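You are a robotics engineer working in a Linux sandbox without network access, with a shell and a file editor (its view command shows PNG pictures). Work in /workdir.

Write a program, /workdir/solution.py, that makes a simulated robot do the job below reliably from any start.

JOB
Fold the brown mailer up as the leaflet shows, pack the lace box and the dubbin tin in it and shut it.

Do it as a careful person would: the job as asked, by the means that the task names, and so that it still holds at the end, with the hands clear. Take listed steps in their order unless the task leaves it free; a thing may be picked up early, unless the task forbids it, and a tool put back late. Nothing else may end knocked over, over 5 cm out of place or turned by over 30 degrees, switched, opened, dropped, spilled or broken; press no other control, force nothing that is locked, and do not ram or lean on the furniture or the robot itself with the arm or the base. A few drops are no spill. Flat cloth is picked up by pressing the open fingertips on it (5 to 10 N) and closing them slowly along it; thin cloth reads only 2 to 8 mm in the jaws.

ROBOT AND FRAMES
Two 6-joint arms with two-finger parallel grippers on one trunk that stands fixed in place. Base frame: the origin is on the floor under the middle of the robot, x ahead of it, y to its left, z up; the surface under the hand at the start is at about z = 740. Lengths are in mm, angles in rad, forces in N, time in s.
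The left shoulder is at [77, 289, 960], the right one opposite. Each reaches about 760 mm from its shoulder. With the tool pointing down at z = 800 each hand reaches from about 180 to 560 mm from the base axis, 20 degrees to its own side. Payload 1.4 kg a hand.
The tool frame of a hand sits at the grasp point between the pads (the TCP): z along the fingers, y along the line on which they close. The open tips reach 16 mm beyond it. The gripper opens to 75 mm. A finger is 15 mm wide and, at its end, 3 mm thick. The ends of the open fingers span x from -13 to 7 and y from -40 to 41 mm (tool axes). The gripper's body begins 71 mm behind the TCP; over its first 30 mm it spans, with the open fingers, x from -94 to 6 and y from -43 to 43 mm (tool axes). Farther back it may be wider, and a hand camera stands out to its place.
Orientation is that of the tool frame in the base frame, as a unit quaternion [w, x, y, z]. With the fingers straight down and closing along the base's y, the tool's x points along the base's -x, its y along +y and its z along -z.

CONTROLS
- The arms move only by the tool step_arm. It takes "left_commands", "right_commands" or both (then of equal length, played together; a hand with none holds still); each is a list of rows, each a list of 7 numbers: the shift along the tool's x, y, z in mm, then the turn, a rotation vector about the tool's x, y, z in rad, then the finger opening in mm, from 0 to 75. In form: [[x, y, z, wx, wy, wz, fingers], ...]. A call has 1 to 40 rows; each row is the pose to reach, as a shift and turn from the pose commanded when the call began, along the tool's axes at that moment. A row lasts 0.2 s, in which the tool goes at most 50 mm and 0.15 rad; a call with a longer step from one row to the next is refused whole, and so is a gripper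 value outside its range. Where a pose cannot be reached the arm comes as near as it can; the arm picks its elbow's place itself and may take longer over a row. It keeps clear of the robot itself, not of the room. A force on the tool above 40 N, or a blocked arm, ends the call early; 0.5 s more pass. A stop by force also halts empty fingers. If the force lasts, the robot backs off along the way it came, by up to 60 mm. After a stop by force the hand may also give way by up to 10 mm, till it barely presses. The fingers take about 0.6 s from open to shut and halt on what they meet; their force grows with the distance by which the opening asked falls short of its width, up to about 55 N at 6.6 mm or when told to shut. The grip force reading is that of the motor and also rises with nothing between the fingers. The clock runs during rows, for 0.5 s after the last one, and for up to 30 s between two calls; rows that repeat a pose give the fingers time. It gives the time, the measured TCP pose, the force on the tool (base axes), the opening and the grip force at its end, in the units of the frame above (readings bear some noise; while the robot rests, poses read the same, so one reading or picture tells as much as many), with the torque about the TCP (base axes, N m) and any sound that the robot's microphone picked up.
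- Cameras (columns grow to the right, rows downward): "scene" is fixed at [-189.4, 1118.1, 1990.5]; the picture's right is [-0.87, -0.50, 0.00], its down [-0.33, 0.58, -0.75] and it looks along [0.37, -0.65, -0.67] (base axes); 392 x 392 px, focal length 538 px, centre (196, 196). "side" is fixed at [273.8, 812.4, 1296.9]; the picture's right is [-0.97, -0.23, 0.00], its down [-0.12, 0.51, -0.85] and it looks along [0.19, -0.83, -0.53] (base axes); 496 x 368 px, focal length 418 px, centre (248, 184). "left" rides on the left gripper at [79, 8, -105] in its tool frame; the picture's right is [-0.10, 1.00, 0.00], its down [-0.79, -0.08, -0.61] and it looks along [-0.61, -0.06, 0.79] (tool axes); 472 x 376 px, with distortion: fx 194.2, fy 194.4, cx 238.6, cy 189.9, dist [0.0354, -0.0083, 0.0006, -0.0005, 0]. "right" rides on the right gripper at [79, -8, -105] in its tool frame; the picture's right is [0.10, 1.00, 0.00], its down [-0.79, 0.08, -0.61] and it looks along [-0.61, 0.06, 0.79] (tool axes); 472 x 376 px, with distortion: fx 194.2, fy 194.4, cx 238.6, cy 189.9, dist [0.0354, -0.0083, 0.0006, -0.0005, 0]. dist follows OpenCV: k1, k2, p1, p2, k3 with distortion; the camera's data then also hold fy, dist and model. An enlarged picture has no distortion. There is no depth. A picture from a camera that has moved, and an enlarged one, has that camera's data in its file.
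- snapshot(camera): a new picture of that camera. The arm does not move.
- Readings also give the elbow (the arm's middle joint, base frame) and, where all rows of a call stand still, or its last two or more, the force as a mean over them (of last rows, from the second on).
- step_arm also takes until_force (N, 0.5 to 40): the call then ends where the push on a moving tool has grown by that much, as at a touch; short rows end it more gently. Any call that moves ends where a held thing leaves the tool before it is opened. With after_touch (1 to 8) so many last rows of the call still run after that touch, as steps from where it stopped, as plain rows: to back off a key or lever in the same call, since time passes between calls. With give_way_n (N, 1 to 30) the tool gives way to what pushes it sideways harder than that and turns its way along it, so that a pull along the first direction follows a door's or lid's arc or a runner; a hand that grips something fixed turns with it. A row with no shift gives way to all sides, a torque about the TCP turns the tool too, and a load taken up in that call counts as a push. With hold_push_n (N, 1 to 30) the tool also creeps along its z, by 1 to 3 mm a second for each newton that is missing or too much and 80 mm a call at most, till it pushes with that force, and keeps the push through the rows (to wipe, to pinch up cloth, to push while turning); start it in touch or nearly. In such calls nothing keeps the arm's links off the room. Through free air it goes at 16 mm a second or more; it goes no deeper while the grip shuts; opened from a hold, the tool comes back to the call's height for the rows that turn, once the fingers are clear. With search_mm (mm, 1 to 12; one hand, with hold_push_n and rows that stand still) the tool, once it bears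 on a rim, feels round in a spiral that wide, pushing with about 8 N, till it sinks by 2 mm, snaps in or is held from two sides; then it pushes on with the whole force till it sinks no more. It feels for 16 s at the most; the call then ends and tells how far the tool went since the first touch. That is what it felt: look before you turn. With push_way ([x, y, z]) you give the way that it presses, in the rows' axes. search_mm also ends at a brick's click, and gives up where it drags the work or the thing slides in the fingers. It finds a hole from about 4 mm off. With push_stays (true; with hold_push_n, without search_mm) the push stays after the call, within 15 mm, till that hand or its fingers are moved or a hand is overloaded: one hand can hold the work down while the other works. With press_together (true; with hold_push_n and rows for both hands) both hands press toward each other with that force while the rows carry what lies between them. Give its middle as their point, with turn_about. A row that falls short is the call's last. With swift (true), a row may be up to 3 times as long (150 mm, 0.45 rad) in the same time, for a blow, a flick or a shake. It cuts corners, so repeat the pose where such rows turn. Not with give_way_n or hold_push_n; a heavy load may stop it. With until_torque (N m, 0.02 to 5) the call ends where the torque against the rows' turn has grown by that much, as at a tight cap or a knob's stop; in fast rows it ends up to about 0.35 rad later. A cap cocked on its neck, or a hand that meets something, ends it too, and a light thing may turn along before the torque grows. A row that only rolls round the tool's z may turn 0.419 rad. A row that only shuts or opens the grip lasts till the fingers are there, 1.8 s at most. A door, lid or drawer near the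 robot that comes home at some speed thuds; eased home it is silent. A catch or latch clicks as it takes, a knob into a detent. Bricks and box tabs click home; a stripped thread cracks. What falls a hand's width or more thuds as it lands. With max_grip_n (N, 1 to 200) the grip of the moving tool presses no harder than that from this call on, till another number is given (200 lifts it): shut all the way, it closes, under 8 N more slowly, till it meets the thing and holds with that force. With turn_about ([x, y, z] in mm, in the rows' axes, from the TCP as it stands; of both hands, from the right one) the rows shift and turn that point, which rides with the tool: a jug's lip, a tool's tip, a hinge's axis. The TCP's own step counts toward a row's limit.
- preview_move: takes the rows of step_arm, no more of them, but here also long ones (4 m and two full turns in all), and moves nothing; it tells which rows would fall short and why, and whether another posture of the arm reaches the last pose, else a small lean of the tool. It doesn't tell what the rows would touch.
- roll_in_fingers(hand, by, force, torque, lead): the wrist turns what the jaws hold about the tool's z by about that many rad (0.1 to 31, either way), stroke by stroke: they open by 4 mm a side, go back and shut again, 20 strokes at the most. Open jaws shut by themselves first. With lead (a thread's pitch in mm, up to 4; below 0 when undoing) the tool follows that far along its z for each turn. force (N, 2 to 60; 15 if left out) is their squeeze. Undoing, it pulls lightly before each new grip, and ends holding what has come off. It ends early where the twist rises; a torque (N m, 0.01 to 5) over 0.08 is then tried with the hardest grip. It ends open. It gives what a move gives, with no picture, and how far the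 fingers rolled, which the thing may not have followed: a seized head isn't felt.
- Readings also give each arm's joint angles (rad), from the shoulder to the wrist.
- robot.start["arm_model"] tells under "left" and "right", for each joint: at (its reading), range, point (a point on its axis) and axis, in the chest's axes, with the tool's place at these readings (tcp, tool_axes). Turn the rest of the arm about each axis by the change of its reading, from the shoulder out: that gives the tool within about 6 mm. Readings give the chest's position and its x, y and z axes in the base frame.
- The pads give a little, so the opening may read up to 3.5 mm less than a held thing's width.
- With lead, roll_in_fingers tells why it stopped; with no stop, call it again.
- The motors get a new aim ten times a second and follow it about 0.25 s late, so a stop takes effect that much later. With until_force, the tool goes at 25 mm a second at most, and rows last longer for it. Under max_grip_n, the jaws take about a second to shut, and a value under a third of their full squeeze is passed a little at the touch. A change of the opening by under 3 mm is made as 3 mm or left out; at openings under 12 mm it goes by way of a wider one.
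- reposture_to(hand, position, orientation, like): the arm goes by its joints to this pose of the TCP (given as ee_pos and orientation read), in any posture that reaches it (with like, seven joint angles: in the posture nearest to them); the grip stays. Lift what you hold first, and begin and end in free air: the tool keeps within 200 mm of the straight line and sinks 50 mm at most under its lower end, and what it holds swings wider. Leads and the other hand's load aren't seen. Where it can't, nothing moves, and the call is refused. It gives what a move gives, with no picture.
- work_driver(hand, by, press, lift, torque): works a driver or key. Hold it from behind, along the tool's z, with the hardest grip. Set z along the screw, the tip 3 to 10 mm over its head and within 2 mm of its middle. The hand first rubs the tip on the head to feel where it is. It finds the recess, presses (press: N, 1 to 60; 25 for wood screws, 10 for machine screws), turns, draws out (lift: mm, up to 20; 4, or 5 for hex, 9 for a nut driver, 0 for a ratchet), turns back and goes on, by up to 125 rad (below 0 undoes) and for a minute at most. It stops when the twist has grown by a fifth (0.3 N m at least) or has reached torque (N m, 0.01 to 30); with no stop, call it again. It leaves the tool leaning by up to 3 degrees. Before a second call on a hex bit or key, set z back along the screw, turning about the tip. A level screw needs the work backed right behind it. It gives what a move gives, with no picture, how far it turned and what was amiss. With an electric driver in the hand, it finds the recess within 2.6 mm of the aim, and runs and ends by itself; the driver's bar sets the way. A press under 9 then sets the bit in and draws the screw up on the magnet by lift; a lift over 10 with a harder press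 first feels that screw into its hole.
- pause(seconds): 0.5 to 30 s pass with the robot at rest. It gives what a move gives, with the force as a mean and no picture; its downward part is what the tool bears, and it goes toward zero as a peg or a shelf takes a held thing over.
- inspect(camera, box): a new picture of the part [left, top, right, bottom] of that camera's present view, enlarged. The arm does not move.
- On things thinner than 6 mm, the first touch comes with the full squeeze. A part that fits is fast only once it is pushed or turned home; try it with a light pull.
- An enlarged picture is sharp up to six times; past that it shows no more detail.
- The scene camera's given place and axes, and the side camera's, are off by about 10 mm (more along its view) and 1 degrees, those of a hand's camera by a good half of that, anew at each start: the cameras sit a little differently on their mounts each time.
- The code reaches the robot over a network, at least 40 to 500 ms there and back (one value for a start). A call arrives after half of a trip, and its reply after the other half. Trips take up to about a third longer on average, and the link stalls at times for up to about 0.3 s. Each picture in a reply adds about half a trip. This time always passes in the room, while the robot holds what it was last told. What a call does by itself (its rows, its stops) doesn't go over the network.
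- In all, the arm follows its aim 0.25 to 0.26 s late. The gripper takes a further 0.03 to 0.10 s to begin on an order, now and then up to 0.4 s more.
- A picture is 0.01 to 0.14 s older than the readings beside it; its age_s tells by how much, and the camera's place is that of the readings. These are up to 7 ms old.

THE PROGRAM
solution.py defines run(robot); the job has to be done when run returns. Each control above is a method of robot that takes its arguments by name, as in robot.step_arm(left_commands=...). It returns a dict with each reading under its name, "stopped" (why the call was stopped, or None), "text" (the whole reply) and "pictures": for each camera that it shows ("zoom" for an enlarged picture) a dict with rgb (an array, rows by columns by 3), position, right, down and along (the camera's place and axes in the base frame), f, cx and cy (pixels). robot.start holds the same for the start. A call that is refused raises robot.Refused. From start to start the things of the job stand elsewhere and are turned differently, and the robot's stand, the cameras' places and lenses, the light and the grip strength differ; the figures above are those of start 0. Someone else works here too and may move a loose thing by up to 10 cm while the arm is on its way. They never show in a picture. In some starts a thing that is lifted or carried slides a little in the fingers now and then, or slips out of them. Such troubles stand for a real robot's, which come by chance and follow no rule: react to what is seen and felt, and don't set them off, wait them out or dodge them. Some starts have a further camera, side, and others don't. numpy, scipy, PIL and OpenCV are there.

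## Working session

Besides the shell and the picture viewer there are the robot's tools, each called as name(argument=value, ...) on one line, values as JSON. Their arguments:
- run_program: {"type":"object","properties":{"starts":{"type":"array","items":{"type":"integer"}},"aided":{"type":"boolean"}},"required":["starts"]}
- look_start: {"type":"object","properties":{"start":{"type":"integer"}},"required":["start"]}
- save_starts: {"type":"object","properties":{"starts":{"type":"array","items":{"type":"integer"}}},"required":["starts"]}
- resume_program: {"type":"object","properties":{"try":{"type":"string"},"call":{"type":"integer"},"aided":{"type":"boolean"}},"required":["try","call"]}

Start 0 reads:
time: 0.0
left_ee_pos: [313.5, 115.7, 952.2]
left_orientation: [0.001, 0.002, 1.0, -0.004]
left_contact_force: [-0.3, 0.6, -0.2]
left_wrist_torque: [-0.01, 0.01, 0.03]
left_finger_gap: 75.0
left_grip_force: 0.0
left_joint angles: [0.552, 0.297, 0.0, 1.593, 1.246, 1.566, 0.548]
left_elbow: [142.9, 248.9, 1212.0]
right_ee_pos: [323.6, -532.7, 952.5]
right_orientation: [0.0, 0.003, 1.0, -0.006]
right_contact_force: [0.2, -0.9, 0.6]
right_wrist_torque: [0.0, -0.02, 0.02]
right_finger_gap: 75.0
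right_grip_force: 0.1
right_joint angles: [-0.644, 0.438, 0.0, 1.398, 1.299, 1.581, -0.637]
right_elbow: [166.1, -379.0, 1199.0]
chest position: [-0.1, -0.1, 960.0]
chest axes: [[1.0, 0.0, 0.0], [0.0, 1.0, 0.0], [0.0, 0.0, 1.0]]
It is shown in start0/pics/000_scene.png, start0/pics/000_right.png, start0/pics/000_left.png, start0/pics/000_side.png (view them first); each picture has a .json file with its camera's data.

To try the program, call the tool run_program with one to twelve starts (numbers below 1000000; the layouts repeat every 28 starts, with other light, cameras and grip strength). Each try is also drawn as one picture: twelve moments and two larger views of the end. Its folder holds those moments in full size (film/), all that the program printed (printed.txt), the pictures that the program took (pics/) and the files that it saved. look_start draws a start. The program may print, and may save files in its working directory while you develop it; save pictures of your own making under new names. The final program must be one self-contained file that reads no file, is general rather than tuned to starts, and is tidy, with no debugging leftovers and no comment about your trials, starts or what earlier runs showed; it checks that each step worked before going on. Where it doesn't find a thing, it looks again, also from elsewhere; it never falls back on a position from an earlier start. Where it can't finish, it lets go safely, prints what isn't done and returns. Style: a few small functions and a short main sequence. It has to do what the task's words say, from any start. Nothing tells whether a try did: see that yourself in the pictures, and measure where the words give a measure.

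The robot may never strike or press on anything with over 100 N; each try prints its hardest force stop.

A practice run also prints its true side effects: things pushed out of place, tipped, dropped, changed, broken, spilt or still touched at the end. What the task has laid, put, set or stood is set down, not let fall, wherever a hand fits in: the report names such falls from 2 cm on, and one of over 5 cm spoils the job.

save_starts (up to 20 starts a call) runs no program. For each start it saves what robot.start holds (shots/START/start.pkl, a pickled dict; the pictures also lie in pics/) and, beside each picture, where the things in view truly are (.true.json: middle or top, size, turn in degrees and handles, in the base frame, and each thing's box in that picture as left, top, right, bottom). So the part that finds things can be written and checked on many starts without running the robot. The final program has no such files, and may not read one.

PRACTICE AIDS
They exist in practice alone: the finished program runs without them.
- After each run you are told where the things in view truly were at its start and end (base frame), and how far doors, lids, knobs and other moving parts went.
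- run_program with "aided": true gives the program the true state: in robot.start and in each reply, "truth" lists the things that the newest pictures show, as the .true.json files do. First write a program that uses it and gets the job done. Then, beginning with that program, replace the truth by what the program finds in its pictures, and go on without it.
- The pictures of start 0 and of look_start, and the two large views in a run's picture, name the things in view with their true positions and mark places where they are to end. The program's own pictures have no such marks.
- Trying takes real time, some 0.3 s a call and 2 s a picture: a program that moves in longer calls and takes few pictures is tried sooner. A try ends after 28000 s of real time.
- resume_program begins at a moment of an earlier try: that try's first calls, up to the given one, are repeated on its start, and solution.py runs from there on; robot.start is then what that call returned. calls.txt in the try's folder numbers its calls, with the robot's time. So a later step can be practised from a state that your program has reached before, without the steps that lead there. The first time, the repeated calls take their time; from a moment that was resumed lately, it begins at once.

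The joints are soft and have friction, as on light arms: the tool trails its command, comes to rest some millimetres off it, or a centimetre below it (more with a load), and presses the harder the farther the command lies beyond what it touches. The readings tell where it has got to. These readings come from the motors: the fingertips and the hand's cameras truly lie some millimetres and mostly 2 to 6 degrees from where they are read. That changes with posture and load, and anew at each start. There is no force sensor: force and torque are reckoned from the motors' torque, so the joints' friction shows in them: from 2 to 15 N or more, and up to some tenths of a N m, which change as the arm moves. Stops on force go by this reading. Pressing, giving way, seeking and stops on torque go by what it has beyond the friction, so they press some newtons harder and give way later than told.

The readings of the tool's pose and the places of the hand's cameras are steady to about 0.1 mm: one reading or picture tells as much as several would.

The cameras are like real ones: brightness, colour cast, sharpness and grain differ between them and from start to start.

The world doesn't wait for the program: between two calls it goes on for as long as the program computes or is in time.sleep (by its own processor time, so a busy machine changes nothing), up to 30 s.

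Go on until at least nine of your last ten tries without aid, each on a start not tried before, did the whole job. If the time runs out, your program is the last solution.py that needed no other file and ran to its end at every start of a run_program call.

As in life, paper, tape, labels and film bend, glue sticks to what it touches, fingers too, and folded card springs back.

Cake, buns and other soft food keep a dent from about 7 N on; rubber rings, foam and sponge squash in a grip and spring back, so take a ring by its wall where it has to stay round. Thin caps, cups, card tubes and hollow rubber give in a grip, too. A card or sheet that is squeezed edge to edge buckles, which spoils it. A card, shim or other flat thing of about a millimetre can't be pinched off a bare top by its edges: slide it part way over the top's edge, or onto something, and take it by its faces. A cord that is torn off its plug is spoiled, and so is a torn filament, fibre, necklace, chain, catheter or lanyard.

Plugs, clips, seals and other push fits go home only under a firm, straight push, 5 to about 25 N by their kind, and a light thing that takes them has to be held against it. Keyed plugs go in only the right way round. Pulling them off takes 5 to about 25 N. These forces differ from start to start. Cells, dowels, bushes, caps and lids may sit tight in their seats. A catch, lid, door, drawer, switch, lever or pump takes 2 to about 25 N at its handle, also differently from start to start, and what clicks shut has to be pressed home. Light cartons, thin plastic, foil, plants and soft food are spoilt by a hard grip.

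```bash
cd /workdir; ls -laR . | head -50; for f in start0/pics/*.json; do echo $f; cat $f; echo; done; nproc; free -g; python3 -V
```

```text
.:
total 16
drwxr-xr-x  4 agent agent 4096 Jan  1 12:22 .
drwxr-xr-x 22 root  root  4096 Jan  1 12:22 ..
drwxr-xr-x  2 agent agent 4096 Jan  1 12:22 pics
drwxr-xr-x  3 agent agent 4096 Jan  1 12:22 start0

./pics:
total 8
drwxr-xr-x 2 agent agent 4096 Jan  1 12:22 .
drwxr-xr-x 4 agent agent 4096 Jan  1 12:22 ..

./start0:
total 12
drwxr-xr-x 3 agent agent 4096 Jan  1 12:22 .
drwxr-xr-x 4 agent agent 4096 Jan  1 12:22 ..
drwxr-xr-x 2 agent agent 4096 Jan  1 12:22 pics

./start0/pics:
total 1044
drwxr-xr-x 2 agent agent   4096 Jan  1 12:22 .
drwxr-xr-x 3 agent agent   4096 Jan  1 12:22 ..
-rw-r--r-- 1 agent agent    277 Jan  1  1970 000_left.json
-rw-r--r-- 1 agent agent 245430 Jan  1  1970 000_left.png
-rw-r--r-- 1 agent agent    277 Jan  1  1970 000_right.json
-rw-r--r-- 1 agent agent 256796 Jan  1  1970 000_right.png
-rw-r--r-- 1 agent agent    198 Jan  1  1970 000_scene.json
-rw-r--r-- 1 agent agent 251736 Jan  1  1970 000_scene.png
-rw-r--r-- 1 agent agent    195 Jan  1  1970 000_side.json
-rw-r--r-- 1 agent agent 283475 Jan  1  1970 000_side.png
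start0/pics/000_left.json
{"position": [233.4, 123.8, 1056.4], "right": [0.1019, 0.9948, -0.0049], "down": [0.7851, -0.0773, 0.6145], "along": [0.6109, -0.0664, -0.7889], "f": 194.2, "cx": 238.6, "cy": 189.9, "fy": 194.4, "dist": [0.0354, -0.0083, 0.0006, -0.0005, 0], "model": "radial", "age_s": 0.028}
start0/pics/000_right.json
{"position": [243.7, -538.4, 1056.8], "right": [-0.0904, 0.9959, -0.0096], "down": [0.7871, 0.0773, 0.6119], "along": [0.6101, 0.0478, -0.7909], "f": 194.2, "cx": 238.6, "cy": 189.9, "fy": 194.4, "dist": [0.0354, -0.0083, 0.0006, -0.0005, 0], "model": "radial", "age_s": 0.019}
start0/pics/000_scene.json
{"position": [-189.4, 1118.1, 1990.5], "right": [-0.8653, -0.5013, 0.0], "down": [-0.3338, 0.5761, -0.7461], "along": [0.374, -0.6456, -0.6658], "f": 538.5, "cx": 196.0, "cy": 196.0, "age_s": 0.107}
start0/pics/000_side.json
{"position": [273.8, 812.4, 1296.9], "right": [-0.9734, -0.2291, 0.0], "down": [-0.1205, 0.512, -0.8505], "along": [0.1948, -0.8279, -0.526], "f": 418.4, "cx": 248.0, "cy": 184.0, "age_s": 0.064}
2
               total        used        free      shared  buff/cache   available
Mem:               3           0           3           0           0           3
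Swap:              0           0           0
Python 3.13.15
```

View /workdir/start0/pics/000_scene.png

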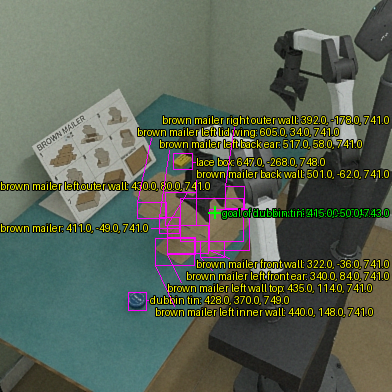

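View /workdir/start0/pics/000_right.png

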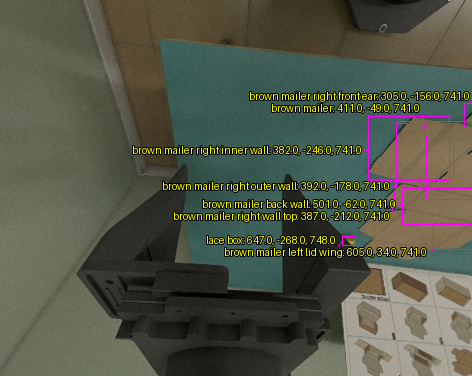

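View /workdir/start0/pics/000_left.png

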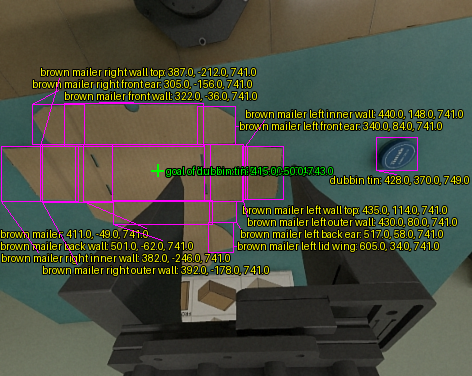

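View /workdir/start0/pics/000_side.png

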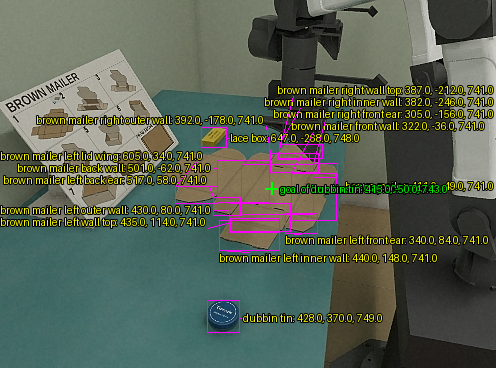

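save_starts(starts=[0,1,2,3,4,5,6,7,8,9,10,11,12,13])

```text
shots/0: start.pkl, pics/000_scene.true.json, pics/000_right.true.json, pics/000_left.true.json, pics/000_side.true.json
shots/1: start.pkl, pics/000_scene.true.json, pics/000_right.true.json, pics/000_left.true.json, pics/000_side.true.json
shots/2: start.pkl, pics/000_scene.true.json, pics/000_right.true.json, pics/000_left.true.json, pics/000_side.true.json
shots/3: start.pkl, pics/000_scene.true.json, pics/000_right.true.json, pics/000_left.true.json, pics/000_side.true.json
shots/4: start.pkl, pics/000_scene.true.json, pics/000_right.true.json, pics/000_left.true.json, pics/000_side.true.json
shots/5: start.pkl, pics/000_scene.true.json, pics/000_right.true.json, pics/000_left.true.json, pics/000_side.true.json
shots/6: start.pkl, pics/000_scene.true.json, pics/000_right.true.json, pics/000_left.true.json, pics/000_side.true.json
shots/7: start.pkl, pics/000_scene.true.json, pics/000_right.true.json, pics/000_left.true.json, pics/000_side.true.json
shots/8: start.pkl, pics/000_scene.true.json, pics/000_right.true.json, pics/000_left.true.json, pics/000_side.true.json
shots/9: start.pkl, pics/000_scene.true.json, pics/000_right.true.json, pics/000_left.true.json, pics/000_side.true.json
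shots/10: start.pkl, pics/000_scene.true.json, pics/000_right.true.json, pics/000_left.true.json, pics/000_side.true.json
shots/11: start.pkl, pics/000_scene.true.json, pics/000_right.true.json, pics/000_left.true.json, pics/000_side.true.json
shots/12: start.pkl, pics/000_scene.true.json, pics/000_right.true.json, pics/000_left.true.json, pics/000_side.true.json
shots/13: start.pkl, pics/000_scene.true.json, pics/000_right.true.json, pics/000_left.true.json, pics/000_side.true.json
```

```bash
cd /workdir; ls -R shots/0; cat shots/0/pics/000_side.true.json | python3 -m json.tool --compact; python3 -c "
import pickle
s=pickle.load(open('shots/0/start.pkl','rb'))
for k,v in s.items():
    if k=='pictures':
        for c,p in v.items(): print(c,{a:(b if a!='rgb' else b.shape) for a,b in p.items()})
    else: print(k,':',v)
"
```

```text
shots/0:
pics
start.pkl

shots/0/pics:
000_left.json
000_left.png
000_left.true.json
000_right.json
000_right.png
000_right.true.json
000_scene.json
000_scene.png
000_scene.true.json
000_side.json
000_side.png
000_side.true.json
{"time_s":0.0,"things":[{"name":"brown mailer","centre":[411.0,-49.0,741.0],"size":[196.0,118.0,3.0],"yaw":-98.0,"tilt":0,"foot_top_z":[740.0,743.0],"box":[241,164,313,214]},{"name":"lace box","centre":[647.0,-268.0,748.0],"size":[95.0,40.0,17.0],"yaw":-96.0,"tilt":0,"foot_top_z":[740.0,757.0],"box":[201,127,226,147]},{"name":"brown mailer inside","top":[415.0,-50.0,743.0],"size":[152.0,91.0],"yaw":-98.0},{"name":"dubbin tin","centre":[428.0,370.0,749.0],"size":[52.0,52.0,18.0],"yaw":167.0,"tilt":0,"foot_top_z":[740.0,758.0],"box":[207,300,239,332]},{"name":"brown mailer left front ear","centre":[340.0,84.0,741.0],"handles":[[347.0,104.0,741.0]],"moves":"turns","axis":[0.99,-0.14,0.0],"pivot":[334.0,58.0,741.0],"now":-0.0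,"shut_open":[90.0,0.0],"box":[285,213,317,233]},{"name":"brown mailer left wall top","centre":[435.0,114.0,741.0],"moves":"turns","axis":[0.99,-0.14,0.0],"pivot":[434.0,111.0,741.0],"now":0.0,"shut_open":[90.0,0.0],"box":[230,218,279,232]},{"name":"brown mailer left outer wall","centre":[430.0,80.0,741.0],"moves":"turns","axis":[0.99,-0.14,0.0],"pivot":[425.0,48.0,741.0],"now":-0.0,"shut_open":[90.0,0.0],"box":[229,203,290,231]},{"name":"brown mailer left inner wall","centre":[440.0,148.0,741.0],"handles":[[443.0,171.0,741.0]],"moves":"turns","axis":[0.99,-0.14,0.0],"pivot":[435.0,117.0,741.0],"now":0.0,"shut_open":[90.0,0.0],"box":[219,220,279,250]},{"name":"brown mailer front wall","centre":[322.0,-36.0,741.0],"moves":"turns","axis":[0.14,0.99,0.0],"pivot":[352.0,-41.0,741.0],"now":0.0,"shut_open":[90.0,0.0],"box":[291,173,336,220]},{"name":"brown mailer left back ear","centre":[517.0,58.0,741.0],"handles":[[516.0,79.0,741.0]],"moves":"turns","axis":[0.99,-0.14,0.0],"pivot":[515.0,32.0,741.0],"now":0.0,"shut_open":[90.0,0.0],"box":[213,197,240,215]},{"name":"brown mailer back wall","centre":[501.0,-62.0,741.0],"moves":"turns","axis":[-0.14,-0.99,0.0],"pivot":[469.0,-58.0,741.0],"now":-0.0,"shut_open":[90.0,0.0],"box":[217,160,269,202]},{"name":"brown mailer right front ear","centre":[305.0,-156.0,741.0],"handles":[[306.0,-177.0,741.0]],"moves":"turns","axis":[-0.99,0.14,0.0],"pivot":[307.0,-130.0,741.0],"now":-0.0,"shut_open":[90.0,0.0],"box":[313,163,337,177]},{"name":"brown mailer right inner wall","centre":[382.0,-246.0,741.0],"handles":[[379.0,-269.0,741.0]],"moves":"turns","axis":[-0.99,0.14,0.0],"pivot":[387.0,-215.0,741.0],"now":0.0,"shut_open":[90.0,0.0],"box":[279,144,322,158]},{"name":"brown mailer left lid wing","centre":[605.0,34.0,741.0],"handles":[[620.0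,55.0,741.0]],"moves":"turns","axis":[0.99,-0.14,0.0],"pivot":[599.0,11.0,741.0],"now":0.0,"shut_open":[90.0,0.0],"box":[175,186,217,203]},{"name":"brown mailer right outer wall","centre":[392.0,-178.0,741.0],"moves":"turns","axis":[-0.99,0.14,0.0],"pivot":[397.0,-146.0,741.0],"now":-0.0,"shut_open":[90.0,0.0],"box":[270,153,318,172]},{"name":"brown mailer right wall top","centre":[387.0,-212.0,741.0],"moves":"turns","axis":[-0.99,0.14,0.0],"pivot":[388.0,-209.0,741.0],"now":0.0,"shut_open":[90.0,0.0],"box":[278,153,309,159]}]}
stopped : None
text : time: 0.0
left_ee_pos: [313.5, 115.7, 952.2]
left_orientation: [0.001, 0.002, 1.0, -0.004]
left_contact_force: [-0.3, 0.6, -0.2]
left_wrist_torque: [-0.01, 0.01, 0.03]
left_finger_gap: 75.0
left_grip_force: 0.0
left_joint angles: [0.552, 0.297, 0.0, 1.593, 1.246, 1.566, 0.548]
left_elbow: [142.9, 248.9, 1212.0]
right_ee_pos: [323.6, -532.7, 952.5]
right_orientation: [0.0, 0.003, 1.0, -0.006]
right_contact_force: [0.2, -0.9, 0.6]
right_wrist_torque: [0.0, -0.02, 0.02]
right_finger_gap: 75.0
right_grip_force: 0.1
right_joint angles: [-0.644, 0.438, 0.0, 1.398, 1.299, 1.581, -0.637]
right_elbow: [166.1, -379.0, 1199.0]
chest position: [-0.1, -0.1, 960.0]
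chest axes: [[1.0, 0.0, 0.0], [0.0, 1.0, 0.0], [0.0, 0.0, 1.0]]
time : 0.0
left_ee_pos : [313.5, 115.7, 952.2]
left_orientation : [0.001, 0.002, 1.0, -0.004]
left_contact_force : [-0.3, 0.6, -0.2]
left_wrist_torque : [-0.01, 0.01, 0.03]
left_finger_gap : 75.0
left_grip_force : 0.0
left_joint angles : [0.552, 0.297, 0.0, 1.593, 1.246, 1.566, 0.548]
left_elbow : [142.9, 248.9, 1212.0]
right_ee_pos : [323.6, -532.7, 952.5]
right_orientation : [0.0, 0.003, 1.0, -0.006]
right_contact_force : [0.2, -0.9, 0.6]
right_wrist_torque : [0.0, -0.02, 0.02]
right_finger_gap : 75.0
right_grip_force : 0.1
right_joint angles : [-0.644, 0.438, 0.0, 1.398, 1.299, 1.581, -0.637]
right_elbow : [166.1, -379.0, 1199.0]
chest position : [-0.1, -0.1, 960.0]
chest axes : [[1.0, 0.0, 0.0], [0.0, 1.0, 0.0], [0.0, 0.0, 1.0]]
scene {'position': array([-189.4, 1118.1, 1990.5]), 'right': array([-0.8653, -0.5013,  0.    ]), 'down': array([-0.3338,  0.5761, -0.7461]), 'along': array([ 0.374 , -0.6456, -0.6658]), 'f': 538.5, 'cx': 196.0, 'cy': 196.0, 'age_s': 0.107, 'rgb': (392, 392, 3)}
right {'position': array([ 243.7, -538.4, 1056.8]), 'right': array([-0.0904,  0.9959, -0.0096]), 'down': array([0.7871, 0.0773, 0.6119]), 'along': array([ 0.6101,  0.0478, -0.7909]), 'f': 194.2, 'cx': 238.6, 'cy': 189.9, 'fy': 194.4, 'dist': array([ 0.0354, -0.0083,  0.0006, -0.0005,  0.    ]), 'model': 'radial', 'age_s': 0.019, 'rgb': (376, 472, 3)}
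left {'position': array([ 233.4,  123.8, 1056.4]), 'right': array([ 0.1019,  0.9948, -0.0049]), 'down': array([ 0.7851, -0.0773,  0.6145]), 'along': array([ 0.6109, -0.0664, -0.7889]), 'f': 194.2, 'cx': 238.6, 'cy': 189.9, 'fy': 194.4, 'dist': array([ 0.0354, -0.0083,  0.0006, -0.0005,  0.    ]), 'model': 'radial', 'age_s': 0.028, 'rgb': (376, 472, 3)}
side {'position': array([ 273.8,  812.4, 1296.9]), 'right': array([-0.9734, -0.2291,  0.    ]), 'down': array([-0.1205,  0.512 , -0.8505]), 'along': array([ 0.1948, -0.8279, -0.526 ]), 'f': 418.4, 'cx': 248.0, 'cy': 184.0, 'age_s': 0.064, 'rgb': (368, 496, 3)}
arm_model : {'left': {'at': [0.55205, 0.29671, 0.0, 1.59401, 1.24564, 1.56469, 0.54891], 'range': [[-2.58309, 3.01942], [-1.53589, 2.05949], [0.0, 0.0], [0.03491, 3.05433], [-1.53589, 1.53589], [0.03491, 3.10669], [-2.05949, 2.05949]], 'point': [[60.0, 300.0, -40.9], [77.0, 289.5, 0.0], [77.0, 289.5, 0.0], [142.7, 249.0, 252.5], [356.8, 117.2, 232.4], [390.8, 96.3, 158.6], [357.2, 116.7, 123.1]], 'axis': [[0.0, 0.0, -1.0], [0.5244, 0.8515, 0.0], [0.0, 0.0, 0.0], [0.5244, 0.8515, 0.0], [0.5244, 0.8515, 0.0], [0.8514, -0.5244, 0.0054], [-0.0014, 0.008, 1.0]], 'slides': [False, False, False, False, False, False, False], 'tcp': [313.4, 115.8, -8.0], 'tool_axes': [[-1.0, 0.0032, -0.0014], [0.0032, 1.0, -0.008], [0.0014, -0.008, -1.0]]}, 'right': {'at': [-0.64368, 0.43843, 0.0, 1.39766, 1.29852, 1.58092, -0.63739], 'range': [[-2.58309, 3.01942], [-1.53589, 2.05949], [0.0, 0.0], [0.03491, 3.05433], [-1.53589, 1.53589], [0.03491, 3.10669], [-2.05949, 2.05949]], 'point': [[60.0, -300.0, -40.9], [76.0, -312.0, 0.0], [76.0, -312.0, 0.0], [165.6, -379.2, 239.0], [367.3, -530.6, 232.7], [399.3, -554.6, 159.0], [367.7, -531.4, 123.4]], 'axis': [[0.0, 0.0, 1.0], [0.6002, 0.7999, 0.0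], [0.0, 0.0, 0.0], [0.6002, 0.7999, 0.0], [0.6002, 0.7999, 0.0], [-0.7998, 0.6002, -0.0071], [-0.0004, -0.0124, -0.9999]], 'slides': [False, False, False, False, False, False, False], 'tcp': [323.7, -532.7, -7.6], 'tool_axes': [[-1.0, 0.0064, 0.0003], [0.0064, 0.9999, -0.0124], [-0.0004, -0.0124, -0.9999]]}}
```

save_starts(starts=[14,15,16,17,18,19,20,21,22,23,24,25,26,27])

```text
shots/14: start.pkl, pics/000_scene.true.json, pics/000_right.true.json, pics/000_left.true.json, pics/000_side.true.json
shots/15: start.pkl, pics/000_scene.true.json, pics/000_right.true.json, pics/000_left.true.json, pics/000_side.true.json
shots/16: start.pkl, pics/000_scene.true.json, pics/000_right.true.json, pics/000_left.true.json, pics/000_side.true.json
shots/17: start.pkl, pics/000_scene.true.json, pics/000_right.true.json, pics/000_left.true.json, pics/000_side.true.json
shots/18: start.pkl, pics/000_scene.true.json, pics/000_right.true.json, pics/000_left.true.json, pics/000_side.true.json
shots/19: start.pkl, pics/000_scene.true.json, pics/000_right.true.json, pics/000_left.true.json, pics/000_side.true.json
shots/20: start.pkl, pics/000_scene.true.json, pics/000_right.true.json, pics/000_left.true.json, pics/000_side.true.json
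shots/21: start.pkl, pics/000_scene.true.json, pics/000_right.true.json, pics/000_left.true.json, pics/000_side.true.json
shots/22: start.pkl, pics/000_scene.true.json, pics/000_right.true.json, pics/000_left.true.json, pics/000_side.true.json
shots/23: start.pkl, pics/000_scene.true.json, pics/000_right.true.json, pics/000_left.true.json, pics/000_side.true.json
shots/24: start.pkl, pics/000_scene.true.json, pics/000_right.true.json, pics/000_left.true.json, pics/000_side.true.json
shots/25: start.pkl, pics/000_scene.true.json, pics/000_right.true.json, pics/000_left.true.json, pics/000_side.true.json
shots/26: start.pkl, pics/000_scene.true.json, pics/000_right.true.json, pics/000_left.true.json, pics/000_side.true.json
shots/27: start.pkl, pics/000_scene.true.json, pics/000_right.true.json, pics/000_left.true.json, pics/000_side.true.json
```

```bash
cd /workdir; mkdir -p v; cat > mont.py <<'E'
import sys,pickle,numpy as np,cv2
def load(i): return pickle.load(open(f'/workdir/shots/{i}/start.pkl','rb'))
if __name__=='__main__':
    cam=sys.argv[1]; ids=[int(a) for a in sys.argv[4:]]; sc=float(sys.argv[2]); nc=int(sys.argv[3])
    ims=[]
    for i in ids:
        p=load(i)['pictures']
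        if cam not in p: continue
        im=cv2.resize(p[cam]['rgb'][:,:,::-1],None,fx=sc,fy=sc,interpolation=cv2.INTER_CUBIC)
        cv2.putText(im,str(i),(5,20),0,0.7,(0,255,255),2); ims.append(im)
    H=max(i.shape[0] for i in ims); W=max(i.shape[1] for i in ims)
    nr=(len(ims)+nc-1)//nc
    out=np.zeros((nr*H,nc*W,3),np.uint8)
    for k,im in enumerate(ims): out[k//nc*H:k//nc*H+im.shape[0],k%nc*W:k%nc*W+im.shape[1]]=im
    cv2.imwrite('/workdir/v/m.png',out)
E
python3 mont.py side 3 1 0; cp v/m.png v/a.png; python3 mont.py left 3 1 0; cp v/m.png v/b.png;  python3 mont.py scene 1 4 0 1 2 3 4 5 6 7 8 9 10 11
python3 -c "
import json,glob
for i in range(28):
    T={}
    for f in glob.glob(f'shots/{i}/pics/*.true.json'):
        for t in json.load(open(f))['things']: T[t['name']]=t
    print(i,[(n[:6],T[n].get('centre',T[n].get('top')),T[n]['size'],T[n]['yaw']) for n in T if 'size' in T[n] and 'inside' not in n], T.get('brown mailer inside',{}).get('size'))
"
```

```text
0 [('brown ', [411.0, -49.0, 741.0], [196.0, 118.0, 3.0], -98.0), ('lace b', [647.0, -268.0, 748.0], [95.0, 40.0, 17.0], -96.0), ('dubbin', [428.0, 370.0, 749.0], [52.0, 52.0, 18.0], 167.0)] [152.0, 91.0]
1 [('brown ', [370.0, 117.0, 741.0], [196.0, 118.0, 3.0], -55.0), ('lace b', [363.0, -327.0, 748.0], [95.0, 40.0, 17.0], -73.0), ('dubbin', [442.0, 393.0, 749.0], [52.0, 52.0, 18.0], 23.0)] [152.0, 91.0]
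2 [('brown ', [452.0, 69.0, 741.0], [196.0, 118.0, 3.0], -95.0), ('lace b', [356.0, -232.0, 748.0], [95.0, 40.0, 17.0], -14.0), ('dubbin', [345.0, 272.0, 749.0], [52.0, 52.0, 18.0], -42.0)] [152.0, 91.0]
3 [('brown ', [394.0, 240.0, 741.0], [196.0, 118.0, 3.0], -163.0), ('lace b', [410.0, -202.0, 748.0], [95.0, 40.0, 17.0], -34.0), ('dubbin', [405.0, 451.0, 749.0], [52.0, 52.0, 18.0], 77.0)] [152.0, 91.0]
4 [('brown ', [352.0, 96.0, 741.0], [196.0, 118.0, 3.0], -56.0), ('lace b', [472.0, -184.0, 748.0], [95.0, 40.0, 17.0], -105.0), ('dubbin', [340.0, 409.0, 749.0], [52.0, 52.0, 18.0], -47.0)] [152.0, 91.0]
5 [('brown ', [285.0, 86.0, 741.0], [196.0, 118.0, 3.0], -89.0), ('lace b', [510.0, -162.0, 748.0], [95.0, 40.0, 17.0], -46.0), ('dubbin', [516.0, 395.0, 749.0], [52.0, 52.0, 18.0], 150.0)] [152.0, 91.0]
6 [('brown ', [428.0, 200.0, 741.0], [196.0, 118.0, 3.0], -63.0), ('lace b', [443.0, -226.0, 748.0], [95.0, 40.0, 17.0], -121.0), ('dubbin', [463.0, 590.0, 749.0], [52.0, 52.0, 18.0], 93.0)] [152.0, 91.0]
7 [('brown ', [374.0, -22.0, 741.0], [196.0, 118.0, 3.0], -121.0), ('lace b', [360.0, -422.0, 748.0], [95.0, 40.0, 17.0], -114.0), ('dubbin', [326.0, 346.0, 749.0], [52.0, 52.0, 18.0], 160.0)] [152.0, 91.0]
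8 [('brown ', [375.0, 101.0, 741.0], [196.0, 118.0, 3.0], 8.0), ('lace b', [238.0, -240.0, 748.0], [95.0, 40.0, 17.0], -26.0), ('dubbin', [268.0, 479.0, 749.0], [52.0, 52.0, 18.0], -75.0)] [152.0, 91.0]
9 [('brown ', [474.0, 91.0, 741.0], [196.0, 118.0, 3.0], -168.0), ('lace b', [351.0, -239.0, 748.0], [95.0, 40.0, 17.0], 70.0), ('dubbin', [528.0, 380.0, 749.0], [52.0, 52.0, 18.0], 169.0)] [152.0, 91.0]
10 [('brown ', [352.0, -7.0, 741.0], [196.0, 118.0, 3.0], -10.0), ('lace b', [373.0, -262.0, 748.0], [95.0, 40.0, 17.0], 90.0), ('dubbin', [449.0, 437.0, 749.0], [52.0, 52.0, 18.0], -158.0)] [152.0, 91.0]
11 [('brown ', [480.0, 35.0, 741.0], [196.0, 118.0, 3.0], -123.0), ('lace b', [475.0, -301.0, 748.0], [95.0, 40.0, 17.0], -83.0), ('dubbin', [478.0, 407.0, 749.0], [52.0, 52.0, 18.0], 147.0)] [152.0, 91.0]
12 [('brown ', [475.0, 191.0, 741.0], [196.0, 118.0, 3.0], -5.0), ('lace b', [338.0, -212.0, 748.0], [95.0, 40.0, 17.0], 77.0), ('dubbin', [279.0, 384.0, 749.0], [52.0, 52.0, 18.0], -114.0)] [152.0, 91.0]
13 [('brown ', [391.0, 108.0, 741.0], [196.0, 118.0, 3.0], -96.0), ('lace b', [450.0, -204.0, 748.0], [95.0, 40.0, 17.0], 176.0), ('dubbin', [441.0, 453.0, 749.0], [52.0, 52.0, 18.0], -129.0)] [152.0, 91.0]
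14 [('brown ', [357.0, 102.0, 741.0], [196.0, 118.0, 3.0], -74.0), ('lace b', [367.0, -225.0, 748.0], [95.0, 40.0, 17.0], -137.0), ('dubbin', [390.0, 407.0, 749.0], [52.0, 52.0, 18.0], -96.0)] [152.0, 91.0]
15 [('brown ', [521.0, 51.0, 741.0], [196.0, 118.0, 3.0], 5.0), ('lace b', [547.0, -247.0, 748.0], [95.0, 40.0, 17.0], -143.0), ('dubbin', [493.0, 399.0, 749.0], [52.0, 52.0, 18.0], -5.0)] [152.0, 91.0]
16 [('brown ', [275.0, -59.0, 741.0], [196.0, 118.0, 3.0], -64.0), ('lace b', [196.0, -397.0, 748.0], [95.0, 40.0, 17.0], 70.0), ('dubbin', [419.0, 413.0, 749.0], [52.0, 52.0, 18.0], -59.0)] [152.0, 91.0]
17 [('brown ', [472.0, -21.0, 741.0], [196.0, 118.0, 3.0], -54.0), ('lace b', [424.0, -321.0, 748.0], [95.0, 40.0, 17.0], -128.0), ('dubbin', [582.0, 330.0, 749.0], [52.0, 52.0, 18.0], 136.0)] [152.0, 91.0]
18 [('brown ', [281.0, 70.0, 741.0], [196.0, 118.0, 3.0], -92.0), ('lace b', [435.0, -204.0, 748.0], [95.0, 40.0, 17.0], 51.0), ('dubbin', [317.0, 392.0, 749.0], [52.0, 52.0, 18.0], -66.0)] [152.0, 91.0]
19 [('brown ', [376.0, 106.0, 741.0], [196.0, 118.0, 3.0], -72.0), ('lace b', [405.0, -188.0, 748.0], [95.0, 40.0, 17.0], 175.0), ('dubbin', [395.0, 449.0, 749.0], [52.0, 52.0, 18.0], -101.0)] [152.0, 91.0]
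20 [('brown ', [396.0, 31.0, 741.0], [196.0, 118.0, 3.0], -67.0), ('lace b', [379.0, -369.0, 748.0], [95.0, 40.0, 17.0], 46.0), ('dubbin', [540.0, 377.0, 749.0], [52.0, 52.0, 18.0], -180.0)] [152.0, 91.0]
21 [('brown ', [450.0, 192.0, 741.0], [196.0, 118.0, 3.0], -120.0), ('lace b', [620.0, -231.0, 748.0], [95.0, 40.0, 17.0], 42.0), ('dubbin', [350.0, 535.0, 749.0], [52.0, 52.0, 18.0], -81.0)] [152.0, 91.0]
22 [('brown ', [415.0, 87.0, 741.0], [196.0, 118.0, 3.0], 64.0), ('lace b', [291.0, -228.0, 748.0], [95.0, 40.0, 17.0], -125.0), ('dubbin', [401.0, 434.0, 749.0], [52.0, 52.0, 18.0], 137.0)] [152.0, 91.0]
23 [('brown ', [452.0, 126.0, 741.0], [196.0, 118.0, 3.0], -122.0), ('lace b', [492.0, -250.0, 748.0], [95.0, 40.0, 17.0], 163.0), ('dubbin', [461.0, 512.0, 749.0], [52.0, 52.0, 18.0], -73.0)] [152.0, 91.0]
24 [('brown ', [463.0, 93.0, 741.0], [196.0, 118.0, 3.0], -37.0), ('lace b', [663.0, -252.0, 748.0], [95.0, 40.0, 17.0], -107.0), ('dubbin', [417.0, 391.0, 749.0], [52.0, 52.0, 18.0], 25.0)] [152.0, 91.0]
25 [('brown ', [339.0, 119.0, 741.0], [196.0, 118.0, 3.0], -92.0), ('lace b', [377.0, -214.0, 748.0], [95.0, 40.0, 17.0], 41.0), ('dubbin', [567.0, 534.0, 749.0], [52.0, 52.0, 18.0], 24.0)] [152.0, 91.0]
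26 [('brown ', [381.0, 172.0, 741.0], [196.0, 118.0, 3.0], -103.0), ('lace b', [343.0, -178.0, 748.0], [95.0, 40.0, 17.0], -90.0), ('dubbin', [571.0, 560.0, 749.0], [52.0, 52.0, 18.0], 59.0)] [152.0, 91.0]
27 [('brown ', [283.0, 152.0, 741.0], [196.0, 118.0, 3.0], -101.0), ('lace b', [264.0, -181.0, 748.0], [95.0, 40.0, 17.0], -121.0), ('dubbin', [347.0, 457.0, 749.0], [52.0, 52.0, 18.0], 129.0)] [152.0, 91.0]
```

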